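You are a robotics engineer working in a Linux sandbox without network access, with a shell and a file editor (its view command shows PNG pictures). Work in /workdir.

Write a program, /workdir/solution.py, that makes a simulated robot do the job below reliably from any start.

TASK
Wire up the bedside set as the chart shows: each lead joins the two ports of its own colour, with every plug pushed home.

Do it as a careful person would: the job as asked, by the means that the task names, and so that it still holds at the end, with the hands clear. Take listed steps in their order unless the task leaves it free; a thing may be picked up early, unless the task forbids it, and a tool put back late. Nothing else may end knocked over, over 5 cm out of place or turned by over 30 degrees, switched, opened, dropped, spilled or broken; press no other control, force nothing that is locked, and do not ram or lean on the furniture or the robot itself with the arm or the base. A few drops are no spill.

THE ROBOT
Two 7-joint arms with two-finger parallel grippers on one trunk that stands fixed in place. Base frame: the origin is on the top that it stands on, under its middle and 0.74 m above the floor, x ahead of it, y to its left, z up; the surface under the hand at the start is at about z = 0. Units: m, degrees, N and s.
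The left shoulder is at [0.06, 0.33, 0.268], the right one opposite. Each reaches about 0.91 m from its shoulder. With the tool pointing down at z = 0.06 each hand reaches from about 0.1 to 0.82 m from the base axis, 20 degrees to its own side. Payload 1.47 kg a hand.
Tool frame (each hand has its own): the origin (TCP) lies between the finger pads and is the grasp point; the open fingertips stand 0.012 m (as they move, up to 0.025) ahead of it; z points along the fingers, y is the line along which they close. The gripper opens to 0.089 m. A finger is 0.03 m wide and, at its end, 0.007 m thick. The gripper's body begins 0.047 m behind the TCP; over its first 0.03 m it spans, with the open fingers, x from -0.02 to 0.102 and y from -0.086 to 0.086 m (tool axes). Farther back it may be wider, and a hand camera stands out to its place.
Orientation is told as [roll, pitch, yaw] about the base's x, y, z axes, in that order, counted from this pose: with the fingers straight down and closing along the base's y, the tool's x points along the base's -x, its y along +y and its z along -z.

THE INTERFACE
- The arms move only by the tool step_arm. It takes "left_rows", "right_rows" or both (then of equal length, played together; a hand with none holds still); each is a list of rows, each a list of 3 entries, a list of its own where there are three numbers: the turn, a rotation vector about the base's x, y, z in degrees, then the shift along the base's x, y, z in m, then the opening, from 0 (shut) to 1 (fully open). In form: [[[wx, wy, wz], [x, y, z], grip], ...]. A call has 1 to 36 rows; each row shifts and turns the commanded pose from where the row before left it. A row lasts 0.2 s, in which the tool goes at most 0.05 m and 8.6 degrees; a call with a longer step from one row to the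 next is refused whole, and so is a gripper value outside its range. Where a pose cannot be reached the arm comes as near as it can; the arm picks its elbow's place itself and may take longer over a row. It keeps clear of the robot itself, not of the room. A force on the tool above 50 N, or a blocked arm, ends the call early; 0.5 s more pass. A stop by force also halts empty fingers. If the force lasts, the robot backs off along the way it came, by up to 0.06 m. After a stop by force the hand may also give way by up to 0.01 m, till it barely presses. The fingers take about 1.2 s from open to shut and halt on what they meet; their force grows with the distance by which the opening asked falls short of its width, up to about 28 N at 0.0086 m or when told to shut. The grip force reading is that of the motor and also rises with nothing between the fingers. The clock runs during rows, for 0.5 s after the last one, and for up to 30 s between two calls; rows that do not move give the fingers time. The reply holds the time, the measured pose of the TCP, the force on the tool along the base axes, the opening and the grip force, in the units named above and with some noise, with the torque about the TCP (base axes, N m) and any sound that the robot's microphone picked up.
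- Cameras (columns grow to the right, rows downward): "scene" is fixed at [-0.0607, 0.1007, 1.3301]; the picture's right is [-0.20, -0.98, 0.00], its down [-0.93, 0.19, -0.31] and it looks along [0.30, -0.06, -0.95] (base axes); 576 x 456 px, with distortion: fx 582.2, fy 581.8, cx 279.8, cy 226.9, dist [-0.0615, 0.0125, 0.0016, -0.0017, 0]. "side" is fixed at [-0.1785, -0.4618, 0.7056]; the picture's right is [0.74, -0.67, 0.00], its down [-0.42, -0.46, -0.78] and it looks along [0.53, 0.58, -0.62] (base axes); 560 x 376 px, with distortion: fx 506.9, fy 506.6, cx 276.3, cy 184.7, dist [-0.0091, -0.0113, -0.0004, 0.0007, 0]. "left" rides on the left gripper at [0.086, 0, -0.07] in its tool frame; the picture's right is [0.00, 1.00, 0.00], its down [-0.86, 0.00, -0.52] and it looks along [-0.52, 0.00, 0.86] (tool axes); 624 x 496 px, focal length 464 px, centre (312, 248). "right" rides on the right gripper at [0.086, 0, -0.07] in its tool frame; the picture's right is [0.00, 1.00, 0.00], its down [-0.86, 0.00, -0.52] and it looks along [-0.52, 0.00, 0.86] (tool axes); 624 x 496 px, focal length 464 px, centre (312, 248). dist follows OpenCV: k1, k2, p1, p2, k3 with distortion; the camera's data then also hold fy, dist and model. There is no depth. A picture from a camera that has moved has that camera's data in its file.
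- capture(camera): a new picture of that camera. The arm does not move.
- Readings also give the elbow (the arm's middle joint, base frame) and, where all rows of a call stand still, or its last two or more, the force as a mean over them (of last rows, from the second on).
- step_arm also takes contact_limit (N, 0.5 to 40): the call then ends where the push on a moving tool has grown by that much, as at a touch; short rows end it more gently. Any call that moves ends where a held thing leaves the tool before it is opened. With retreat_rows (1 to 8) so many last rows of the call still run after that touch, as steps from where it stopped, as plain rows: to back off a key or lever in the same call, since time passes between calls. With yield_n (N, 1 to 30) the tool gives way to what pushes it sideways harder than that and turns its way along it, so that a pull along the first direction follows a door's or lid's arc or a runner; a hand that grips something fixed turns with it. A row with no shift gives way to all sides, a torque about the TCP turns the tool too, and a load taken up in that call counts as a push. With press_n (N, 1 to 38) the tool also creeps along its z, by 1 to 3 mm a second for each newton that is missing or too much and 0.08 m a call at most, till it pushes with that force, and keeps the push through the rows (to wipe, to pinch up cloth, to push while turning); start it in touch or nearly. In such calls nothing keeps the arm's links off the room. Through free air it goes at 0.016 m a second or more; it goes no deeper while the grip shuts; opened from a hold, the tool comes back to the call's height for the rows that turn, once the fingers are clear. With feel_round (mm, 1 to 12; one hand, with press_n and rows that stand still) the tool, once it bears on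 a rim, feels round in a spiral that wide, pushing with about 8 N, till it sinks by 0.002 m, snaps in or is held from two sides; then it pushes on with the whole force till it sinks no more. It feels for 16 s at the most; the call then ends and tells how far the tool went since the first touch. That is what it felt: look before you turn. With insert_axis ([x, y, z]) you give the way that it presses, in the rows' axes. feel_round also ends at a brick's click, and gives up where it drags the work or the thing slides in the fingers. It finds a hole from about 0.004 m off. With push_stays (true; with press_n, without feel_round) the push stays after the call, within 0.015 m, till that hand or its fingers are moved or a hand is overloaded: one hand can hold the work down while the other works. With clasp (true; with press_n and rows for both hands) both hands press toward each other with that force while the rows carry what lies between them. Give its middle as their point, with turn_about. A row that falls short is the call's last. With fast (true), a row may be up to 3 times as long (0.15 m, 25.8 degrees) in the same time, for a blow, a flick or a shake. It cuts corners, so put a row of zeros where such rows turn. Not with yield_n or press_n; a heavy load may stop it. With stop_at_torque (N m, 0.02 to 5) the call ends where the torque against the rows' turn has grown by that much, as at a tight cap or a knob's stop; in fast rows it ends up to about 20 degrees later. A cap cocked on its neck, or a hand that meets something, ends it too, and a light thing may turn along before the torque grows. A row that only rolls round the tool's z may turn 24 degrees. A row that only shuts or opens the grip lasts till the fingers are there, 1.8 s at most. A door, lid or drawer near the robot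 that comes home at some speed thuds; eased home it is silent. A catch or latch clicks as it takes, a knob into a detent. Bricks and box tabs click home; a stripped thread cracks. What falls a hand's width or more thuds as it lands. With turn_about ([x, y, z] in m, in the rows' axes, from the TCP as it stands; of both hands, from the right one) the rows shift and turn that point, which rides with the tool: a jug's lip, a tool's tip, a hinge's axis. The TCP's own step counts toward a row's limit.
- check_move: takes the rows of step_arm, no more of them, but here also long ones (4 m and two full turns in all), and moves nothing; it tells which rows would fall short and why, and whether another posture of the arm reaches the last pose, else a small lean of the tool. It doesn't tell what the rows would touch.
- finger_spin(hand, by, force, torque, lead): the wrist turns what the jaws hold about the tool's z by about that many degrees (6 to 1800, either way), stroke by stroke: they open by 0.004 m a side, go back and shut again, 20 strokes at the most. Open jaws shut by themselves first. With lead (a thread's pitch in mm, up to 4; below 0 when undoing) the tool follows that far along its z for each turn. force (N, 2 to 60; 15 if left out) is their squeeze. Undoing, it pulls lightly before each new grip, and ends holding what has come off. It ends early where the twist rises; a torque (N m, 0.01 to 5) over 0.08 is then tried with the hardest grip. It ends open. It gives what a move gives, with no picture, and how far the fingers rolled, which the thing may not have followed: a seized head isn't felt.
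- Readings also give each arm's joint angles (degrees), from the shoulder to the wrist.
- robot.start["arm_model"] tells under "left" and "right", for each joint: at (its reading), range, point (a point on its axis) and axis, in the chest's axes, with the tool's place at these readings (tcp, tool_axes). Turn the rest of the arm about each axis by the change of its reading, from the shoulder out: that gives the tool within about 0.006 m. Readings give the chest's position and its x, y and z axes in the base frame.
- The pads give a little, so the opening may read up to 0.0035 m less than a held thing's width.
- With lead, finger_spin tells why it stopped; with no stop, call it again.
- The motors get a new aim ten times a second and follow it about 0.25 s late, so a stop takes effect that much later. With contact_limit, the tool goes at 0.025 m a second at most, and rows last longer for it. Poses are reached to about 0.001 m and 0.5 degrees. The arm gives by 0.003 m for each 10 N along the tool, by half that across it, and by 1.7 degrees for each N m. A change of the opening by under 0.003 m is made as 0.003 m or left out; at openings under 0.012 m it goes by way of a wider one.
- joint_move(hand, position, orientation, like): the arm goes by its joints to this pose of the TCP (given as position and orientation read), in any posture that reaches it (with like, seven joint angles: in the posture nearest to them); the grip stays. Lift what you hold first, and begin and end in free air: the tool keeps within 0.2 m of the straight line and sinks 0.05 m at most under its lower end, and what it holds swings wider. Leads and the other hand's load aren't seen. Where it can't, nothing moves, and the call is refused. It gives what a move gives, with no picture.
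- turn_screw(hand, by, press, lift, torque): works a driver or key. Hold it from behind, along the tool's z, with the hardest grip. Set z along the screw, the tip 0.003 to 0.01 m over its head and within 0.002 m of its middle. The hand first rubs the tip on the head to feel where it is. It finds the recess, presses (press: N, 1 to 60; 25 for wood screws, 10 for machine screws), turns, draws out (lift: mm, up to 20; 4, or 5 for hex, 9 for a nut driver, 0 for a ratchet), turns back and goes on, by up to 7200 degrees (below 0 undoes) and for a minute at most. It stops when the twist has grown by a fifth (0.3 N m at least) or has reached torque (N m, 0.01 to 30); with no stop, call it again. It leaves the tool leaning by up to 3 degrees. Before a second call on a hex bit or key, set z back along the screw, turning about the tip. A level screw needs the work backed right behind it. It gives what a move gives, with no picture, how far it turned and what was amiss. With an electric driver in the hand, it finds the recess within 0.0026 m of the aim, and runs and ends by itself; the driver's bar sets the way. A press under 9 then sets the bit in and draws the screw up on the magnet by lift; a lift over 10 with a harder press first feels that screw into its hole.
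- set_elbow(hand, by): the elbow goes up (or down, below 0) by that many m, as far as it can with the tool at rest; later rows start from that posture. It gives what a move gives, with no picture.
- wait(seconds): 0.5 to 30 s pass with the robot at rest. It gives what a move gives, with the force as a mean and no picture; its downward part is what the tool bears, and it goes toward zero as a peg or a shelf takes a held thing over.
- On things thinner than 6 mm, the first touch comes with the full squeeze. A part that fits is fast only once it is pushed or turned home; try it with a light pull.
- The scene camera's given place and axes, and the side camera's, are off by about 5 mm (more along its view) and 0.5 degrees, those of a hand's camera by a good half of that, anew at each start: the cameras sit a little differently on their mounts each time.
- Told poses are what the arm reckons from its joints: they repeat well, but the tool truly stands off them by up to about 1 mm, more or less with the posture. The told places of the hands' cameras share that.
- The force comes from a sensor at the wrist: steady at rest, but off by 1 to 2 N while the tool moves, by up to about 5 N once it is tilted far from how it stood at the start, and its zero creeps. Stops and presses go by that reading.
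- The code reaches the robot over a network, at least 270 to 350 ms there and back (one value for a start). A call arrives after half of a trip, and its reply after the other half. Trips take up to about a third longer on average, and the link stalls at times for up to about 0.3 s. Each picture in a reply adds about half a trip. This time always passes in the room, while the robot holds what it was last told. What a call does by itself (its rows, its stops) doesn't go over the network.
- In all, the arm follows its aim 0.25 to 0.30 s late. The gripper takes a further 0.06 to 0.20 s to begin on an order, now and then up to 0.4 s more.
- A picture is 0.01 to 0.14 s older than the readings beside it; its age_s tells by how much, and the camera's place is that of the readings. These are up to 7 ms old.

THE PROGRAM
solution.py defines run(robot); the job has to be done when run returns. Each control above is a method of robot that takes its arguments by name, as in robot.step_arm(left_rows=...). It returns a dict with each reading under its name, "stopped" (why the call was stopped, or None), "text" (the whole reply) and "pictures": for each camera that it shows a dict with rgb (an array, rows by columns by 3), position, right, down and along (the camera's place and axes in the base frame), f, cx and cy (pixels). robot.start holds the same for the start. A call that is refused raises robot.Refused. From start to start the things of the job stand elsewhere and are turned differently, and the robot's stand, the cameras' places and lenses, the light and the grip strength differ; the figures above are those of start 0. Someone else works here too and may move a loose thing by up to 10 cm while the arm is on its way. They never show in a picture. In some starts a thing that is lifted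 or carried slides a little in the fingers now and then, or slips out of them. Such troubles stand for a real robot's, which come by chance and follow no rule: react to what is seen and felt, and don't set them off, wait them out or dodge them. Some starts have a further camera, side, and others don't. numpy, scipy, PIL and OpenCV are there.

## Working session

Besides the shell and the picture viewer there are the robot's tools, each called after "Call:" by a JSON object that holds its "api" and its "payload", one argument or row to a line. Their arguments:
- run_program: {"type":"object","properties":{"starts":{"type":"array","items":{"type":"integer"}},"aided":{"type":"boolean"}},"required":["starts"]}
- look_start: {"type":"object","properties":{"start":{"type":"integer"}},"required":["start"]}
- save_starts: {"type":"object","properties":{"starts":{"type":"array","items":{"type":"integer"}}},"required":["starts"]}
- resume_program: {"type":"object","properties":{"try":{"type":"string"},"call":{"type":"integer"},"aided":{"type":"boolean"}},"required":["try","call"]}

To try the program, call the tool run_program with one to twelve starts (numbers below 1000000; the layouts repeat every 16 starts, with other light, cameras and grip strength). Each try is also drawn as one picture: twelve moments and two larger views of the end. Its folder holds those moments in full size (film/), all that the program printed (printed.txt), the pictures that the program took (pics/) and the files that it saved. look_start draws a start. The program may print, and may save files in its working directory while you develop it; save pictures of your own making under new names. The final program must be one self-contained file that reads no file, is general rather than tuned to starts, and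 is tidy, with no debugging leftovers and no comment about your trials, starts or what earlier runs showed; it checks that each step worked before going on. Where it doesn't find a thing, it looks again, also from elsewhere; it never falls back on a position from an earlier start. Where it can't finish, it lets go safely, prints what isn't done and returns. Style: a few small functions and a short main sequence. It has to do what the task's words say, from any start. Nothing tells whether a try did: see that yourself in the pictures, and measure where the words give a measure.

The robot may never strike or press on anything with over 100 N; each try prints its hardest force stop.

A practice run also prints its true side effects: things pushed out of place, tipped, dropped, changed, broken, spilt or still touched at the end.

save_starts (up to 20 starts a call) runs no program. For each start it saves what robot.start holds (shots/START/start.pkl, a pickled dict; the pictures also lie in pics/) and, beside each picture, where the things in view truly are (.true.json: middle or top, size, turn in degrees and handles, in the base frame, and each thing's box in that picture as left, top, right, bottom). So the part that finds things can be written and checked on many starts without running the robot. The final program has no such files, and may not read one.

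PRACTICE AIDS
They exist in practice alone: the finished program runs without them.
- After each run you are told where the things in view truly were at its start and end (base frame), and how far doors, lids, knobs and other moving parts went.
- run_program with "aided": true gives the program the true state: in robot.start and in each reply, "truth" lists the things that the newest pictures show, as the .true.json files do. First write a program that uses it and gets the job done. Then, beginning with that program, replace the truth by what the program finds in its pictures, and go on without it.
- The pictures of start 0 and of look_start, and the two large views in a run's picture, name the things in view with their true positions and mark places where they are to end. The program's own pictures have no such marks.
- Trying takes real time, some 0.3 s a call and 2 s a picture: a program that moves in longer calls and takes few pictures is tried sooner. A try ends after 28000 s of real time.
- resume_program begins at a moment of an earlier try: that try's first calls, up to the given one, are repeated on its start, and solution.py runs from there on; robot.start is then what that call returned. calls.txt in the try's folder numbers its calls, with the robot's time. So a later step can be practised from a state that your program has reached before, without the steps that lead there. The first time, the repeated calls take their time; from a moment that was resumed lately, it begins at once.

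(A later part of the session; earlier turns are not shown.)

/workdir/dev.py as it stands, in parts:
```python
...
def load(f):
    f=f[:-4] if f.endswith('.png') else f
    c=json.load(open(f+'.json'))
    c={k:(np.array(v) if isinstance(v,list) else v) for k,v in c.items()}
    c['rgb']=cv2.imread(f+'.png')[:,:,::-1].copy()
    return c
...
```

View /workdir/v/a1.png

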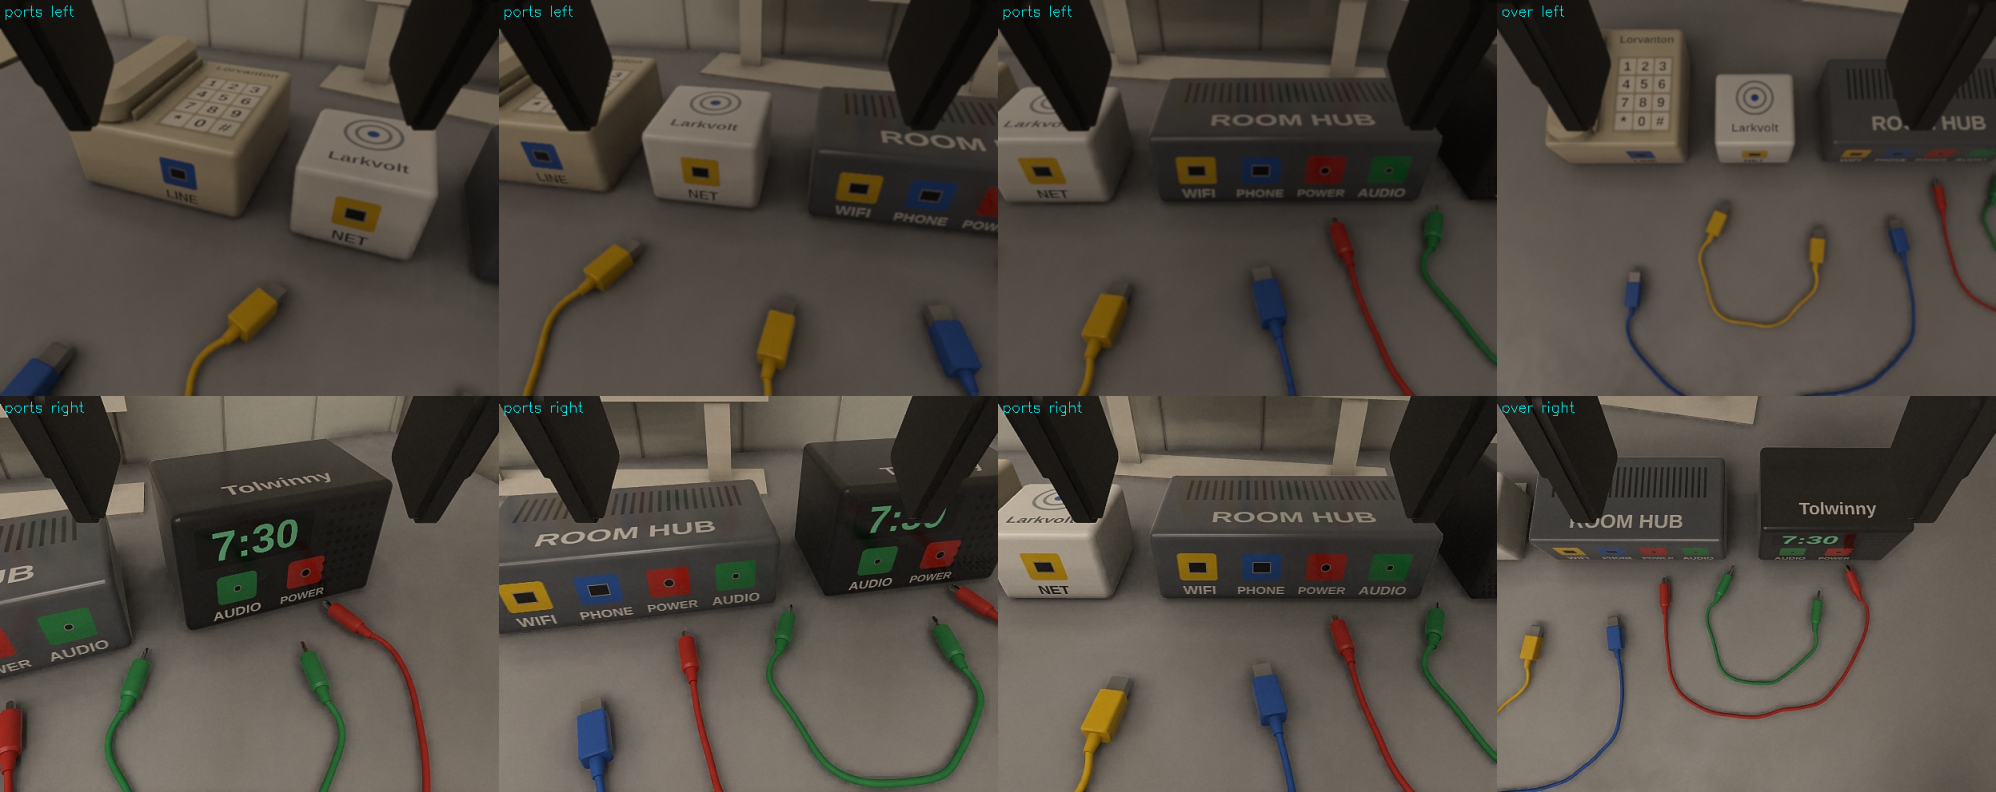

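View /workdir/v/a2.png

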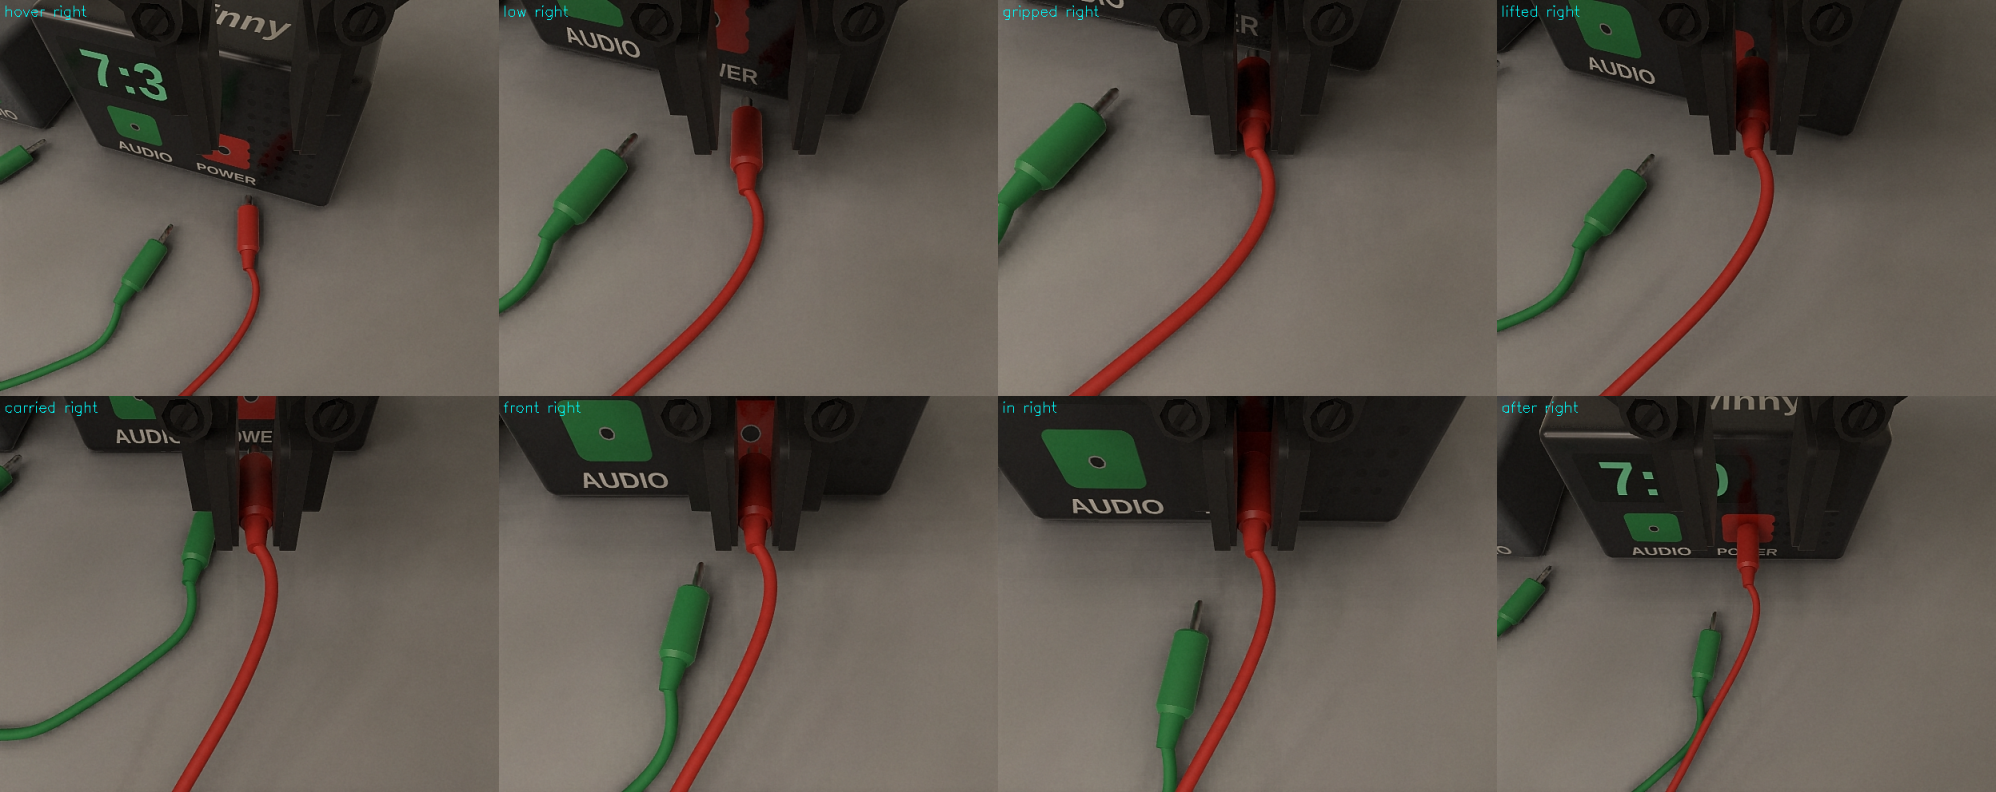

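View /workdir/v/a3.png

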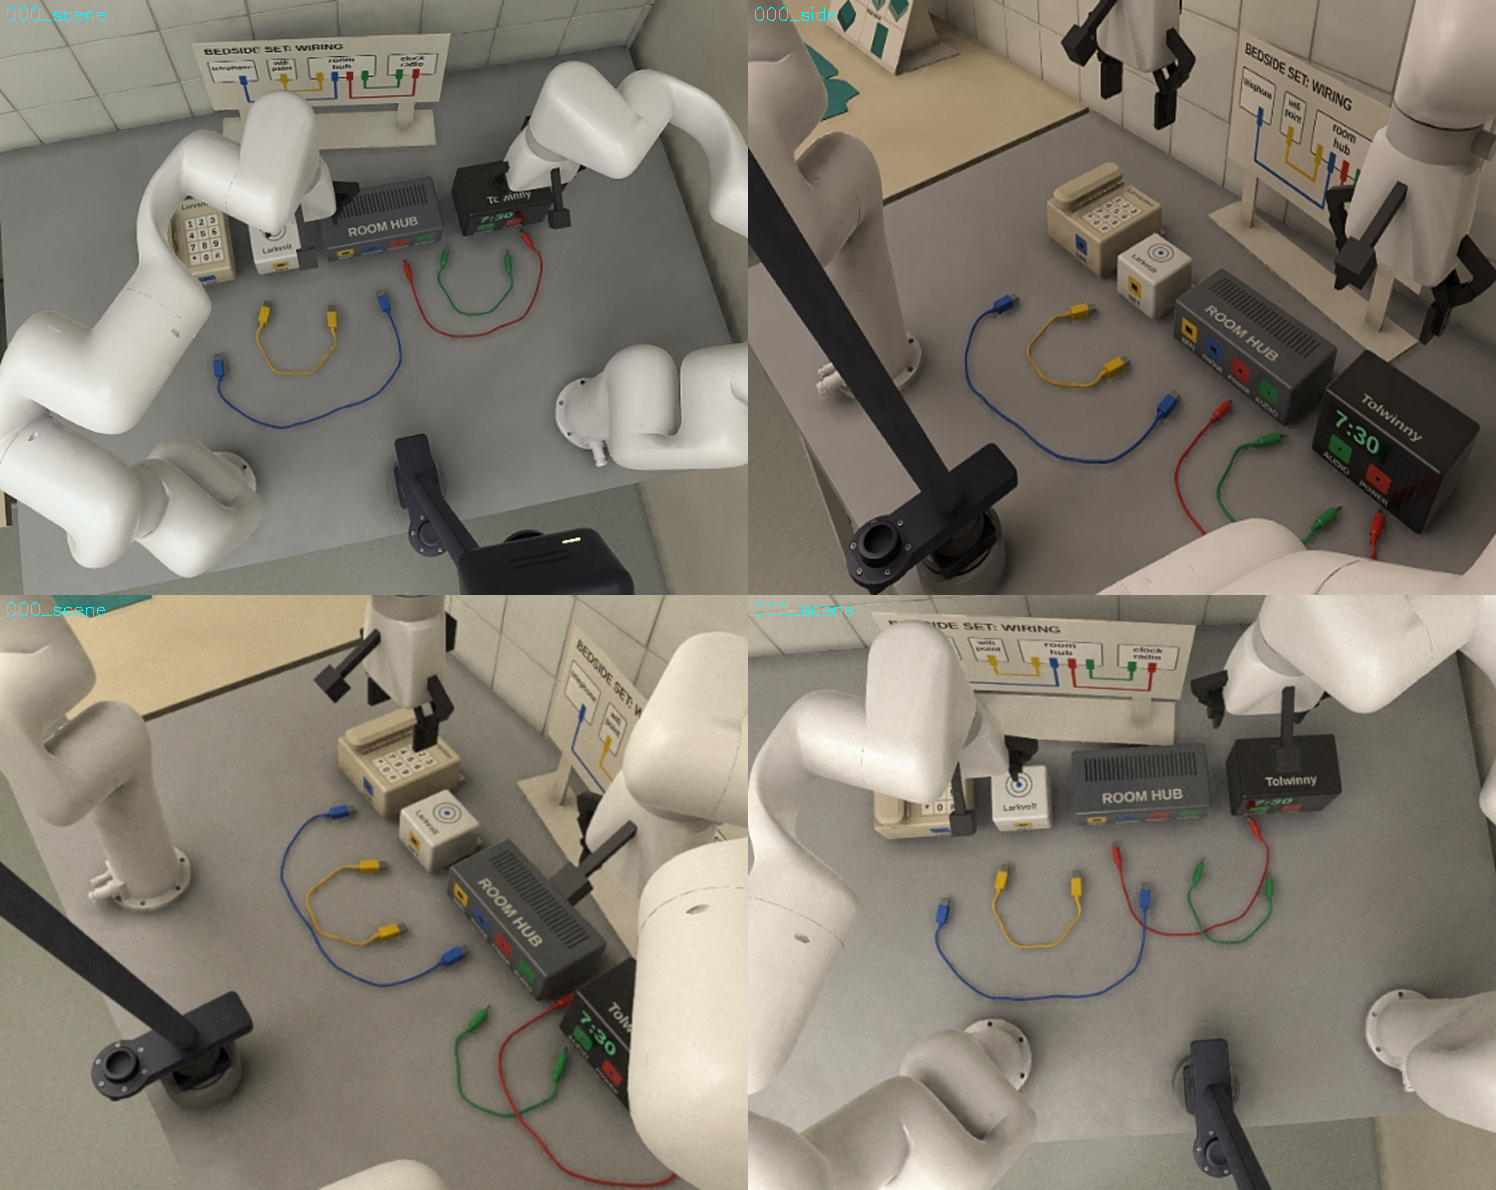

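```bash
cd /workdir && df -h . | tail -1 && du -sh runs && python3 - <<'E'
import pickle
s=pickle.load(open('shots/0/start.pkl','rb'))
print(s.keys())
for h in ('left','right'):
    m=s['arm_model'][h]
    print(h,m)
E
cat > base2.py <<'E'
import numpy as np, pickle, time, re
from scipy.spatial.transform import Rotation as Rot
np.set_printoptions(precision=4,suppress=True,linewidth=200)
R0=np.diag([-1.,1,-1])
def rot(rpy): return Rot.from_euler('xyz',rpy,degrees=True).as_matrix()@R0
LOG=[]; TXT=[]
def say(*a): TXT.append(' '.join(str(x) for x in a))
class Arm:
    def __init__(s,robot,name):
        s.r=robot; s.n=name; s.sg=1 if name=='left' else -1; s.last=robot.start; s.g=1.0; s.cp=s.p; s.cR=s.R
    @property
    def p(s): return np.array(s.last[s.n+'_position'])
    @property
    def R(s): return rot(s.last[s.n+'_orientation'])
    def show(s,tag=''):
        l=s.last; n=s.n
        extra=[x[:260] for x in l['text'].split('\n') if not x.startswith(('left','right','chest','t:'))]
        say(f"t={l['t']} {n} {tag}",'at',s.p,l[n+'_orientation'],'F',l[n+'_ft_force'],'w',l[n+'_grip_width'],l[n+'_grasp_force'],'elb',round(l[n+'_elbow'][1],3),'j7',l[n+'_joint angles'][6],extra)
    def step(s,rows,tag='',**k):
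        s.last=s.r.step_arm(**{s.n+'_rows':rows},**k)
        for w,d,g in rows:
            s.cp=s.cp+d; s.cR=Rot.from_rotvec(w,degrees=True).as_matrix()@s.cR
        if s.last['stopped'] or 'press_n' in k or 'yield_n' in k or np.linalg.norm(s.cp-s.p)>0.004: s.cp=s.p; s.cR=s.R
        s.show(tag); return s.last
    def go(s,p,R=None,g=None,v=0.04,tag='',**k):
        if g is not None: s.g=g
        if R is None: R=s.cR
        d=np.array(p)-s.cp; w=Rot.from_matrix(R@s.cR.T).as_rotvec(degrees=True)
        n=int(max(1,np.ceil(np.linalg.norm(d)/v),np.ceil(np.linalg.norm(w)/8)))
        return s.step([[list(w/n),list(d/n),s.g]]*n,tag,**k)
    def elbow(s,lim=0.40):
        if abs(s.last[s.n+'_elbow'][1])>lim:
            s.last=s.r.set_elbow(hand=s.n,by=0.2); s.show('elbow')
    def grip(s,g,n=1):
        s.g=g; return s.step([[[0,0,0],[0,0,0],g]]*n,'grip')
    def still(s,n,tag='',**k): return s.step([[[0,0,0],[0,0,0],s.g]]*n,tag,**k)
    def look(s,tag,**kw):
        r=s.r.capture(camera=s.n); 
        pic=dict(r['pictures'][s.n]); ok,enc=__import__('cv2').imencode('.png',pic.pop('rgb')); pic['png']=enc
        LOG.append(dict(tag=tag,hand=s.n,pic=pic,truth=r['truth'],p=s.p,R=s.R,w=s.last[s.n+'_grip_width'],**kw))
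        return r['truth']
PORTS={'blue':[0.295,-0.01],'yellow':[0.16,0.04],'red':[-0.06,-0.28],'green':[-0.11,-0.225]}
DIM={'blue':(0.0125,0.013,0.007,0.016),'yellow':(0.0125,0.013,0.007,0.016),'red':(0.014,0.010,0.0063,0.0125),'green':(0.012,0.014,0.0063,0.0125)}
def things(T): return T['things'] if isinstance(T,dict) else T
def near(T,col,p):
    c=[t for t in things(T) if t['name']==col+' plug']
    return min(c,key=lambda t:np.linalg.norm(np.array(t['centre'])[:2]-np.array(p)[:2])) if c else None
def over(A,dy=0): A.go([0.34,dy+0.17*A.sg,0.36],rot([0,18,0]),1,tag='over'); A.elbow()
def park(A): A.go([0.36,0.34*A.sg,0.34],rot([0,0,30*A.sg]),tag='park'); A.elbow()
TILT=-8
def inhand(A,tag,col):
    t=near(A.look(tag,col=col),col,A.p)
    if t is None: say('###',tag,col,None); return
    say('###',tag,col,(A.R.T@(t['centre']-A.p)*1000).round(1),t['centre'],t['yaw'],t['tilt']); return t
def one(A,col,t,port):
    front,nose,zax,wid=DIM[col]; back=0.024
    for k in range(4):
        h=(t['yaw']+90+90)%180-90; e=np.array([np.cos(np.radians(h)),np.sin(np.radians(h)),0])
        g=np.array([t['centre'][0],t['centre'][1],0])+e*(front-back)
        az=np.degrees(np.arctan2(0.33-A.sg*g[1],g[0]-0.06)); hy=A.sg*max(A.sg*h,-(az+22))
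        A.go(g+[0,0,0.13],rot([0,TILT,hy]),(wid+0.010)/0.089,tag='hover'); A.elbow(0.43)
        t2=near(A.look('hover',col=col),col,t['centre'])
        if t2 is None: print('### lost',col); return
        moved=np.linalg.norm(np.array(t2['centre'])-t['centre']); t=t2
        if moved<0.002: break
        print('### MOVED',col,moved,A.last['t'])
    if g[0]+0.02+0.04*abs(e[1])>port[0]: print('### too near',col,g); return
    A.go(g+[0,0,0.06],tag='low'); t2=near(A.look('low',col=col),col,t['centre'])
    if t2 is None or np.linalg.norm(np.array(t2['centre'])-t['centre'])>0.002: print('### MOVED LOW',col,A.last['t']); A.go(g+[0,0,0.13]); return 'again'
    A.go(g+[0,0,0.027],contact_limit=5,v=0.005,tag='down')
    A.grip(0,1); inhand(A,'gripped',col)
    drop=A.p[2]-zax
    A.go(A.cp+[-0.005,0,0.05],v=0.02,tag='lift'); inhand(A,'lifted',col)
    tgt=np.array([port[0]-nose-back,port[1],port[2]+drop])
    A.go([min(A.cp[0],port[0]-0.09),A.cp[1],A.cp[2]],v=0.02,tag='back')
    A.go([port[0]-0.09,port[1],A.cp[2]],rot([0,TILT,0]),v=0.02,tag='carry',contact_limit=6); inhand(A,'carried',col)
    if A.last['stopped']: print('### carry stopped',col,A.last['stopped'])
    A.go(tgt-[0.008,0,0],rot([0,TILT,0]),v=0.02,tag='front'); inhand(A,'front',col)
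    if A.last[A.n+'_grip_width']>0.005:
        A.go(A.cp+[0.012,0,0],v=0.003,contact_limit=3,tag='touch')
        r=A.still(10,'feel',press_n=28,feel_round=4,insert_axis=[1,0,0],turn_about=[back,0,-drop])
        t=inhand(A,'in',col); print(col,'snap' in r['text'],t and t['centre'],A.p[0],r[A.n+'_orientation'],r['stopped'] and r['stopped'][:30])
    else: print('### EMPTY',col)
    A.grip((wid+0.010)/0.089)
    A.go(A.cp+[-0.003,0,0.04],v=0.02,tag='up')
    A.go(A.cp+[-0.03,0,0.04],tag='up'); A.look('after',col=col)
def run(robot):
    try: main(robot)
    finally:
        pickle.dump(LOG,open('log.pkl','wb')); open('trace.txt','w').write('\n'.join(TXT))
def main(robot):
    L=Arm(robot,'left'); R=Arm(robot,'right')
    hs=[t for t in things(robot.start['truth']) if 'handset' in t['name']]
    for A in (L,R): A.elbow(); 
    for A in (L,R): park(A)
    for A in (L,R):
        for x,y,yaw in ((0.33,0.32,20),(0.32,0.22,15),(0.31,0.12,10),(0.30,0.02,0)):
            A.go([x,y*A.sg,0.18],rot([0,-18,yaw*A.sg]),1); hs+=[t for t in things(A.look('ports')) if 'handset' in t['name']]
        park(A)
    hs=hs[0]['centre']; dx,dy=round((hs[0]-0.503)*20)/20,round((hs[1]-0.362)*20)/20
    done=set()
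    for it in range(11):
        over(L,dy); over(R,dy); T=things(L.look('over'))+things(R.look('over'))
        c=[]
        for col in PORTS:
            P=sorted({tuple(t['centre']):t for t in T if t['name']==col+' plug'}.values(),key=lambda t:-t['centre'][1])
            if len(P)>2: P=[P[0],P[-1]]
            for i,t in enumerate(P):
                if (col,i) not in done and t['centre'][2]<0.02: c.append((t['centre'][0],col,i,t))
        if not c: break
        _,col,i,t=max(c,key=lambda a:a[0])
        A,B=(L,R) if col in ('blue','yellow') else (R,L)
        park(B)
        if one(A,col,t,(0.4285+dx,PORTS[col][i]+dy,0.036))!='again': done.add((col,i))
E
cp base2.py solution.py
```

```text
/dev/vda        252G  1.8G   80G   3% /
314M	runs
dict_keys(['stopped', 'text', 't', 'left_position', 'left_orientation', 'left_ft_force', 'left_wrist_torque', 'left_grip_width', 'left_grasp_force', 'left_joint angles', 'left_elbow', 'right_position', 'right_orientation', 'right_ft_force', 'right_wrist_torque', 'right_grip_width', 'right_grasp_force', 'right_joint angles', 'right_elbow', 'chest position', 'chest axes', 'pictures', 'arm_model'])
left {'at': [50.09, -18.49, -12.61, 116.27, -4.03, 81.77, -141.29], 'range': [[-175.0, 175.0], [-116.0, 118.0], [-175.0, 175.0], [-3.0, 181.0], [-175.0, 175.0], [-95.0, 178.0], [-175.0, 175.0]], 'point': [[0.06, 0.33, 0.0], [0.06, 0.33, 0.0], [0.0004, 0.4013, 0.2779], [0.0404, 0.3713, 0.2942], [0.317, 0.1569, 0.322], [0.317, 0.1569, 0.322], [0.3764, 0.1093, 0.2251]], 'axis': [[0.0, 0.0, -1.0], [0.767, 0.6416, 0.0], [0.2034, -0.2432, -0.9484], [0.6156, 0.785, -0.0692], [-0.7728, 0.6186, 0.1422], [0.625, 0.7807, 0.0004], [-0.001, 0.0003, 1.0]], 'slides': [False, False, False, False, False, False, False], 'tcp': [0.3766, 0.1093, 0.0753], 'tool_axes':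 [[-1.0, -0.0006, -0.001], [-0.0006, 1.0, -0.0003], [0.001, -0.0003, -1.0]]}
right {'at': [74.14, -42.22, -45.51, 132.38, -28.91, 81.17, -138.17], 'range': [[-175.0, 175.0], [-116.0, 118.0], [-175.0, 175.0], [-3.0, 181.0], [-175.0, 175.0], [-95.0, 178.0], [-175.0, 175.0]], 'point': [[0.06, -0.33, 0.0], [0.06, -0.33, 0.0], [0.0062, -0.5194, 0.217], [0.0497, -0.5034, 0.2418], [0.3343, -0.2983, 0.2569], [0.3343, -0.2983, 0.2569], [0.3909, -0.2473, 0.1601]], 'axis': [[0.0, 0.0, 1.0], [-0.9619, 0.2732, 0.0], [-0.1836, -0.6464, 0.7406], [-0.5298, 0.6997, 0.4793], [0.7354, 0.6605, -0.1514], [-0.668, 0.7442, 0.0017], [0.0005, 0.0027, -1.0]], 'slides': [False, False, False, False, False, False, False], 'tcp': [0.391, -0.2468, 0.0103], 'tool_axes': [[-1.0, -0.0015, -0.0005], [-0.0015, 1.0, 0.0027], [0.0005, 0.0027, -1.0]]}
```

Call:
{"api": "run_program", "payload": {
  "starts": [19,21,25,28],
  "aided": true
}}

```text
start 19: the program ran to its end; ended at 350 s after 243 calls; force stops 0; side effects: none; picture: runs/009_start19/film.png
truly, at the start (base frame, m): blue lead middle [0.215, 0.2, 0.002]; blue plug middle [0.378, 0.307, 0.007], turned -126.0 degrees; blue plug middle [0.259, 0.009, 0.007], turned -112.0 degrees; yellow lead middle [0.253, 0.16, 0.003]; yellow plug middle [0.347, 0.177, 0.007], turned -128.0 degrees; yellow plug middle [0.286, 0.07, 0.007], turned -112.0 degrees; green lead middle [0.285, -0.168, 0.003]; green plug middle [0.371, -0.128, 0.006], turned -112.0 degrees; green plug middle [0.342, -0.243, 0.006], turned -96.0 degrees; red lead middle [0.232, -0.155, 0.002]; red plug middle [0.352, -0.053, 0.006], turned -98.0 degrees; red plug middle [0.319, -0.286, 0.006], turned -84.0 degrees; wiring chart middle [0.657,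 0.056, 0.15], turned -94.0 degrees; cordless handset middle [0.503, 0.362, 0.078], turned -90.0 degrees
truly, at the end (base frame, m): blue lead middle [0.298, 0.136, 0.014]; blue plug middle [0.415, 0.295, 0.036], turned -90.0 degrees; blue plug middle [0.415, -0.01, 0.036], turned -90.0 degrees; yellow lead middle [0.34, 0.101, 0.027]; yellow plug middle [0.415, 0.16, 0.036], turned -90.0 degrees; yellow plug middle [0.416, 0.04, 0.036], turned -90.0 degrees; green lead middle [0.34, -0.168, 0.028]; green plug middle [0.416, -0.11, 0.036], turned -90.0 degrees; green plug middle [0.416, -0.225, 0.036], turned -89.0 degrees; red lead middle [0.306, -0.161, 0.016]; red plug middle [0.414, -0.06, 0.036], turned -90.0 degrees; red plug middle [0.414, -0.28, 0.036], turned -90.0 degrees; cordless handset middle [0.503, 0.362, 0.078], turned -90.0 degrees; wiring chart middle [0.657, 0.056, 0.15], turned -94.0 degrees
blue True [0.416, 0.295, 0.036] 0.4059 [0.1, -6.1, -0.1] stopped in row 10 (left hand):
green True [0.416, -0.11, 0.036] 0.4067 [-0.5, -5.7, 0.2] stopped in row 10 (right hand)
red True [0.414, -0.06, 0.036] 0.4051 [-0.5, -6.3, 0.7] stopped in row 10 (right hand)
yellow True [0.416, 0.16, 0.036] 0.4051 [0.4, -6.5, -0.7] stopped in row 10 (left hand):
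green True [0.416, -0.225, 0.036] 0.4044 [-0.2, -6.5, 0.8] stopped in row 10 (right hand)
red True [0.414, -0.28, 0.036] 0.4053 [-0.6, -5.8, -0.1] stopped in row 10 (right hand)
yellow True [0.416, 0.04, 0.036] 0.4047 [0.4, -7.1, -0.7] stopped in row 10 (left hand):
blue True [0.415, -0.01, 0.037] 0.4053 [0.5, -6.0, -0.7] stopped in row 10 (left hand):

start 21: the program ran to its end; ended at 310 s after 219 calls; force stops 0; side effects: none; picture: runs/009_start21/film.png
truly, at the start (base frame, m): blue lead middle [0.245, 0.166, 0.002]; blue plug middle [0.367, 0.317, 0.007], turned -108.0 degrees; blue plug middle [0.346, -0.002, 0.007], turned -94.0 degrees; yellow lead middle [0.248, 0.155, 0.003]; yellow plug middle [0.338, 0.189, 0.007], turned -117.0 degrees; yellow plug middle [0.297, 0.073, 0.007], turned -101.0 degrees; green lead middle [0.264, -0.132, 0.003]; green plug middle [0.352, -0.11, 0.006], turned -125.0 degrees; green plug middle [0.309, -0.218, 0.006], turned -109.0 degrees; red lead middle [0.275, -0.185, 0.002]; red plug middle [0.355, -0.05, 0.006], turned -76.0 degrees; red plug middle [0.404, -0.28, 0.006], turned -69.0 degrees; wiring chart middle [0.632, -0.003, 0.15], turned -94.0 degrees; cordless handset middle [0.503, 0.362, 0.078], turned -90.0 degrees
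truly, at the end (base frame, m): blue lead middle [0.298, 0.136, 0.014]; blue plug middle [0.416, 0.295, 0.036], turned -90.0 degrees; blue plug middle [0.416, -0.01, 0.036], turned -90.0 degrees; yellow lead middle [0.34, 0.101, 0.026]; yellow plug middle [0.416, 0.16, 0.036], turned -90.0 degrees; yellow plug middle [0.416, 0.04, 0.036], turned -90.0 degrees; green lead middle [0.34, -0.169, 0.028]; green plug middle [0.416, -0.11, 0.036], turned -90.0 degrees; green plug middle [0.416, -0.225, 0.036], turned -90.0 degrees; red lead middle [0.3, -0.17, 0.009]; red plug middle [0.414, -0.06, 0.036], turned -89.0 degrees; red plug middle [0.4, -0.28, 0.006], turned -75.0 degrees; cordless handset middle [0.503, 0.362, 0.078], turned -90.0 degrees; wiring chart middle [0.632, -0.003, 0.15], turned -94.0 degrees
### too near red [ 0.3947 -0.2836  0.    ]
blue True [0.416, 0.295, 0.036] 0.4058 [0.5, -6.0, 0.1] stopped in row 10 (left hand):
red True [0.414, -0.06, 0.036] 0.4093 [3.2, -4.9, 0.6] stopped in row 10 (right hand)
green True [0.416, -0.11, 0.036] 0.4067 [-0.5, -5.8, 0.4] stopped in row 10 (right hand)
blue True [0.416, -0.01, 0.036] 0.4036 [0.7, -8.1, -0.8] stopped in row 10 (left hand):
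yellow True [0.416, 0.16, 0.036] 0.405 [0.7, -6.6, -0.4] stopped in row 10 (left hand):
yellow True [0.416, 0.04, 0.036] 0.4052 [0.6, -6.7, -0.5] stopped in row 10 (left hand):
green True [0.416, -0.225, 0.036] 0.4055 [-0.5, -6.8, 0.2] stopped in row 10 (right hand)

start 25: the program ran to its end; ended at 341 s after 220 calls; force stops 0; side effects: none; picture: runs/009_start25/film.png
truly, at the start (base frame, m): blue lead middle [0.203, 0.148, 0.002]; blue plug middle [0.32, 0.304, 0.007], turned -106.0 degrees; blue plug middle [0.31, -0.016, 0.007], turned -92.0 degrees; yellow lead middle [0.291, 0.117, 0.003]; yellow plug middle [0.341, 0.198, 0.007], turned -80.0 degrees; yellow plug middle [0.38, 0.081, 0.007], turned -64.0 degrees; green lead middle [0.3, -0.138, 0.003]; green plug middle [0.394, -0.126, 0.006], turned -130.0 degrees; green plug middle [0.331, -0.227, 0.006], turned -114.0 degrees; red lead middle [0.213, -0.22, 0.002]; red plug middle [0.265, -0.071, 0.006], turned -68.0 degrees; red plug middle [0.355, -0.289, 0.006], turned -54.0 degrees; cordless handset middle [0.503, 0.362, 0.078], turned -90.0 degrees; wiring chart middle [0.727, -0.067, 0.15], turned -91.0 degrees
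truly, at the end (base frame, m): blue lead middle [0.298, 0.136, 0.014]; blue plug middle [0.415, 0.295, 0.036], turned -90.0 degrees; blue plug middle [0.416, -0.01, 0.036], turned -90.0 degrees; yellow lead middle [0.34, 0.101, 0.026]; yellow plug middle [0.415, 0.16, 0.036], turned -90.0 degrees; yellow plug middle [0.415, 0.04, 0.036], turned -90.0 degrees; green lead middle [0.332, -0.17, 0.014]; green plug middle [0.393, -0.126, 0.006], turned -116.0 degrees; green plug middle [0.416, -0.225, 0.036], turned -90.0 degrees; red lead middle [0.306, -0.166, 0.016]; red plug middle [0.414, -0.06, 0.036], turned -88.0 degrees; red plug middle [0.414, -0.28, 0.036], turned -90.0 degrees; cordless handset middle [0.503, 0.362, 0.078], turned -90.0 degrees
### too near green [ 0.3848 -0.1183  0.    ]
yellow True [0.416, 0.04, 0.036] 0.4044 [0.9, -6.7, -0.4] stopped in row 10 (left hand):
red True [0.414, -0.28, 0.036] 0.4062 [-0.4, -6.3, 0.1] stopped in row 10 (right hand)
yellow True [0.416, 0.16, 0.036] 0.4042 [0.5, -6.6, -0.4] stopped in row 10 (left hand):
green True [0.416, -0.225, 0.036] 0.4061 [0.0, -5.6, 0.4] stopped in row 10 (right hand)
blue True [0.415, 0.295, 0.036] 0.4059 [0.2, -6.0, -0.2] stopped in row 10 (left hand):
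blue True [0.416, -0.01, 0.036] 0.4045 [0.7, -7.1, -0.6] stopped in row 10 (left hand):
red True [0.414, -0.06, 0.037] 0.4054 [2.3, -6.1, 1.2] stopped in row 10 (right hand)

start 28: the program ran to its end; ended at 318 s after 221 calls; force stops 0; side effects: none; picture: runs/009_start28/film.png
truly, at the start (base frame, m): blue lead middle [0.257, 0.133, 0.002]; blue plug middle [0.353, 0.301, 0.007], turned -99.0 degrees; blue plug middle [0.383, -0.018, 0.007], turned -86.0 degrees; yellow lead middle [0.258, 0.093, 0.003]; yellow plug middle [0.333, 0.152, 0.007], turned -100.0 degrees; yellow plug middle [0.329, 0.029, 0.007], turned -84.0 degrees; green lead middle [0.237, -0.18, 0.003]; green plug middle [0.294, -0.105, 0.006], turned -84.0 degrees; green plug middle [0.323, -0.22, 0.006], turned -68.0 degrees; red lead middle [0.253, -0.119, 0.002]; red plug middle [0.406, -0.075, 0.006], turned -122.0 degrees; red plug middle [0.278, -0.274, 0.006], turned -109.0 degrees; wiring chart middle [0.686, -0.082, 0.15], turned -90.0 degrees; cordless handset middle [0.503, 0.362, 0.078], turned -90.0 degrees
truly, at the end (base frame, m): blue lead middle [0.298, 0.136, 0.014]; blue plug middle [0.415, 0.295, 0.036], turned -90.0 degrees; blue plug middle [0.416, -0.01, 0.036], turned -90.0 degrees; yellow lead middle [0.34, 0.101, 0.027]; yellow plug middle [0.415, 0.16, 0.036], turned -90.0 degrees; yellow plug middle [0.415, 0.04, 0.036], turned -90.0 degrees; green lead middle [0.34, -0.168, 0.028]; green plug middle [0.416, -0.11, 0.036], turned -90.0 degrees; green plug middle [0.416, -0.225, 0.036], turned -90.0 degrees; red lead middle [0.31, -0.149, 0.009]; red plug middle [0.406, -0.075, 0.006], turned -122.0 degrees; red plug middle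 [0.414, -0.28, 0.036], turned -90.0 degrees; cordless handset middle [0.503, 0.362, 0.078], turned -90.0 degrees; wiring chart middle [0.686, -0.082, 0.15], turned -90.0 degrees
### too near red [ 0.3975 -0.0697  0.    ]
blue True [0.416, -0.01, 0.036] 0.4048 [0.6, -6.8, -0.6] stopped in row 10 (left hand):
blue True [0.415, 0.295, 0.036] 0.4039 [-0.2, -6.4, -0.4] stopped in row 10 (left hand):
yellow True [0.415, 0.16, 0.037] 0.4048 [0.8, -6.5, -0.8] stopped in row 10 (left hand):
yellow True [0.415, 0.04, 0.036] 0.4049 [0.5, -6.5, -0.9] stopped in row 10 (left hand):
green True [0.416, -0.225, 0.036] 0.4044 [-0.6, -6.2, 0.4] stopped in row 10 (right hand)
green True [0.416, -0.11, 0.036] 0.4052 [0.1, -6.3, 0.5] stopped in row 10 (right hand)
red True [0.414, -0.28, 0.036] 0.4051 [-0.1, -5.9, 0.4] stopped in row 10 (right hand)
```

```bash
cd /workdir && for s in 19 21 25 28; do echo == $s; grep '###' runs/009_start$s/trace.txt | awk '{k=$2; if(k=="gripped") printf "\n%s ",$3; s=$0; sub(/^[^[]*\[/,"",s); split(s,a,"]"); printf "| %s [%s] ", substr(k,1,2), a[1]}'; echo; done; grep -A12 'hover' runs/009_start21/trace.txt | sed -n 18,45p | cut -c1-420
```

```text
== 19

blue | gr [-8.3 -0.1 21.5] | li [-7.9 -0.5 22. ] | ca [-7.5  0.5 20.9] | fr [-7.  -0.  21.6] | in [-7.8  0.1 21.7] 
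green | gr [-7.6  0.2 22.8] | li [-7.5  1.2 22.7] | ca [-7.1 -0.2 22.3] | fr [-7.2 -0.2 22.6] | in [-7.1  0.3 22.1] 
red | gr [-7.1 -0.1 22.2] | li [-7.4  0.9 21.5] | ca [-7.3  0.4 21.5] | fr [-6.9 -0.1 22.1] | in [-6.6  0.3 21.7] 
yellow | gr [-8.2 -0.1 21.6] | li [-8.6 -0.5 21.8] | ca [-8.  -0.4 21.2] | fr [-8.1 -0.7 21.7] | in [-8.4 -0.7 22.2] 
green | gr [-9.7  0.2 22.3] | li [-10.3   0.8  22.2] | ca [-9.6 -0.3 22.5] | fr [-9.   0.5 22.4] | in [-9.3  0.3 20.8] 
red | gr [-6.8 -0.5 22.2] | li [-7.1 -0.  22. ] | ca [-5.8  0.1 21.5] | fr [-7.3  0.1 21. ] | in [-6.6 -0.2 21.6] 
yellow | gr [-8.6 -0.1 21.9] | li [-8.4  0.1 22.3] | ca [-8.2 -0.6 21.4] | fr [-8.2  0.2 21.6] | in [-8.6 -0.  22. ] 
blue | gr [-8.4 -0.5 21.4] | li [-8.  -0.7 21.4] | ca [-7.7 -0.7 21. ] | fr [-7.9 -0.5 21.3] | in [-7.5 -0.5 21. ] 
== 21

blue | gr [-7.7  0.9 21.4] | li [-8.3  1.3 21.6] | ca [-8.   0.9 21.9] | fr [-7.7  0.7 21.9] | in [-8.1  0.8 20.9] 
red | gr [-6.1  0.7 22.7] | li [-5.7  0.2 22.5] | ca [-5.8  1.1 22.5] | fr [-5.5  0.9 22.5] | in [-2.9  1.2 21.5] 
green | gr [-7.2  0.6 22.5] | li [-8.8  0.8 22.1] | ca [-7.7  0.9 22.8] | fr [-8.1  0.6 22.4] | in [-7.2  0.7 21.6] 
blue | gr [-8.9  0.6 22.5] | li [-9.5  0.7 22.5] | ca [-8.5  0.7 23. ] | fr [-9.1  0.2 22.1] | in [-9.3  0.2 22.7] 
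yellow | gr [-8.6  1.1 22. ] | li [-8.1  0.7 22. ] | ca [-8.7  0.3 21.3] | fr [-8.1  0.3 21.8] | in [-8.5  0.3 21.9] 
yellow | gr [-7.7  0.6 21.8] | li [-7.9  0.6 22. ] | ca [-7.6  0.3 21.8] | fr [-7.8 -0.1 21.2] | in [-8.3  0.3 21.6] 
green | gr [-8.8  0.6 22.1] | li [-9.6  1.2 20.3] | ca [-10.1   0.6  20.4] | fr [-10.2   0.4  20.6] | in [-8.2  0.6 19.7] 
== 25

yellow | gr [-8.7 -0.1 21.9] | li [-9.1 -0.7 21.7] | ca [-8.9 -0.2 22. ] | fr [-8.4 -0.2 20.9] | in [-9.1 -0.3 21.8] 
red | gr [-6.1  0.3 21.9] | li [-6.1 -0.4 22.1] | ca [-6.1 -0.  21.7] | fr [-5.5 -0.  21.3] | in [-5.4 -0.1 22.2] 
yellow | gr [-9.1 -0.  22. ] | li [-8.8 -0.3 22. ] | ca [-8.3  0.6 22.4] | fr [-9.1  0.6 22.1] | in [-9.4 -0.4 21.8] 
green | gr [-8.9 -0.1 23.4] | li [-8.8 -0.1 23. ] | ca [-8.2  0.2 23.2] | fr [-8.7  0.8 23.1] | in [-7.8  0.  22.3] 
blue | gr [-7.6  0.1 21.5] | li [-7.7  0.1 21. ] | ca [-8.   0.4 21. ] | fr [-7.7 -0.2 21.5] | in [-6.9 -0.  21.4] 
blue | gr [-9.   0.1 21.4] | li [-9.  -0.1 21.1] | ca [-8.2 -0.3 21.3] | fr [-8.   1.  21.2] | in [-8.9 -0.4 21.5] 
red | gr [-7.1  0.6 22.8] | li [-7.5  0.4 22.1] | ca [-7.   0.1 22.7] | fr [-6.9  0.5 23. ] | in [-6.3  0.4 21.9] 
== 28

blue | gr [-8.5 -0.1 21.5] | li [-8.4 -0.  21.2] | ca [-8.4  0.2 22. ] | fr [-8.2  0.2 21.7] | in [-8.7 -0.2 21.9] 
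blue | gr [-9.1 -0.2 21.6] | li [-9.4 -1.  21.6] | ca [-9.4 -0.2 21.6] | fr [-8.6 -0.7 21.6] | in [-8.7 -0.3 21.7] 
yellow | gr [-8.  -0.  21.5] | li [-8.4  0.5 21.4] | ca [-7.8  0.6 21.3] | fr [-8.1 -0.3 21.5] | in [-7.9 -0.4 21.1] 
yellow | gr [-7.8 -0.3 21.3] | li [-8.6 -0.2 21.7] | ca [-8.8 -0.  21. ] | fr [-7.9  0.1 21.3] | in [-7.7 -0.5 21.5] 
green | gr [-9.8  0.3 22.6] | li [-9.5 -0.2 22.4] | ca [-9.5 -0.2 21.9] | fr [-10.3   0.4  22.3] | in [-9.3 -0.1 22.2] 
green | gr [-8.6  0.6 22.5] | li [-9.5 -0.  22.2] | ca [-8.5 -0.2 22.7] | fr [-8.1 -0.5 22.7] | in [-8.4  0.1 22.3] 
red | gr [-7.  -0.2 22.2] | li [-6.4  0.5 22. ] | ca [-7.2 -0.9 21.4] | fr [-6.9  0.1 22. ] | in [-6.7 -0.4 21.8] 
### front blue [-7.7  0.7 21.9] [0.395, 0.296, 0.036] -90.0 90
--
t=97.1 right hover at [ 0.3458 -0.0528  0.13  ] [-0.4, -7.7, 13.8] F [-0.3, 0.1, -0.4] w 0.0227 0.1 elb -0.322 j7 -143.4 []
t=99.0 right low at [ 0.3453 -0.0536  0.059 ] [-0.1, -8.0, 13.8] F [-0.2, 0.1, 0.1] w 0.0227 0.2 elb -0.287 j7 -138.4 []
t=101.8 right down at [ 0.3463 -0.0529  0.0272] [-0.1, -8.0, 13.8] F [-0.1, 0.1, -0.2] w 0.0227 0.1 elb -0.269 j7 -134.0 []
t=103.5 right grip at [ 0.3462 -0.0528  0.0276] [-0.1, -8.1, 13.8] F [-0.1, 0.5, 1.1] w 0.0122 25.8 elb -0.269 j7 -134.0 []
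### gripped red [-6.1  0.7 22.7] [0.355, -0.05, 0.006] -76.0 90
t=106.3 right lift at [ 0.3415 -0.0523  0.0765] [-0.1, -8.1, 13.8] F [-0.2, 0.1, -0.4] w 0.0122 26.0 elb -0.298 j7 -139.7 []
### lifted red [-5.7  0.2 22.5] [0.35, -0.05, 0.055] -75.0 90
t=107.9 right back at [ 0.3402 -0.0526  0.0775] [-0.1, -8.1, 13.8] F [-0.2, -0.1, -0.5] w 0.0122 25.5 elb -0.299 j7 -139.7 []
t=109.3 right carry at [ 0.3401 -0.0601  0.0774] [0.0, -8.2, -0.2] F [-0.1, 0.3, -0.1] w 0.0122 25.8 elb -0.3 j7 -123.8 []
### carried red [-5.8  1.1 22.5] [0.349, -0.059, 0.056] -89.0 90
t=112.0 right front at [ 0.3863 -0.0599  0.0575] [0.0, -8.2, -0.1] F [-0.5, 0.1, -0.3] w 0.0122 26.1 elb -0.277 j7 -126.5 []
### front red [-5.5  0.9 22.5] [0.395, -0.059, 0.036] -89.0 90
t=114.5 right touch at [ 0.3955 -0.0607  0.057 ] [0.0, -8.2, -0.3] F [-0.3, -1.2, 0.1] w 0.0122 25.6 elb -0.276 j7 -127.3 ["stopped in row 5 (right hand): the force on the tool changed by as much as was asked; the commanded pose now lies on the row's line, as far along as the tool got"]
--
t=136.2 right hover at [ 0.3433 -0.1037  0.1296] [0.1, -7.8, -34.9] F [-0.9, 0.4, 0.1] w 0.022 0.0 elb -0.322 j7 -100.1 []
t=138.2 right low at [ 0.3431 -0.1034  0.0597] [0.2, -7.9, -34.9] F [-0.3, 0.0, 0.1] w 0.022 0.1 elb -0.299 j7 -91.4 []
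t=140.9 right down at [ 0.3432 -0.104   0.0269] [0.2, -7.9, -34.9] F [-0.6, 0.2, 1.0] w 0.0223 0.0 elb -0.289 j7 -83.7 []
t=143.2 right grip at [ 0.3432 -0.1037  0.0273] [0.3, -8.0, -34.9] F [0.8, 0.1, 2.7] w 0.0122 25.6 elb -0.289 j7 -83.5 []
### gripped green [-7.2  0.6 22.5] [0.352, -0.109, 0.006] -124.0 90
t=145.4 right lift at [ 0.3369 -0.104   0.0767] [0.2, -7.9, -34.9] F [-0.3, 0.2, -0.3] w 0.0122 25.4 elb -0.306 j7 -94.3 []
### lifted green [-8.8  0.8 22.1] [0.347, -0.11, 0.056] -124.0 90
t=146.9 right back at [ 0.3371 -0.104   0.0766] [0.2, -7.9, -34.9] F [-0.3, 0.1, -0.2] w 0.0122 25.9 elb -0.306 j7 -94.3 []
t=148.8 right carry at [ 0.3392 -0.1109  0.0765] [0.2, -7.9, -0.2] F [-0.3, 0.2, -0.4] w 0.0119 26.4 elb -0.315 j7 -134.3 []
### carried green [-7.7  0.9 22.8] [0.35, -0.11, 0.055] -90.0 90
t=151.6 right front at [ 0.3829 -0.1106  0.0571] [0.2, -7.9, -0.2] F [-0.4, 0.2, 0.0] w 0.0119 25.7 elb -0.298 j7 -133.7 []
### front green [-8.1  0.6 22.4] [0.394, -0.11, 0.036] -90.0 90
```

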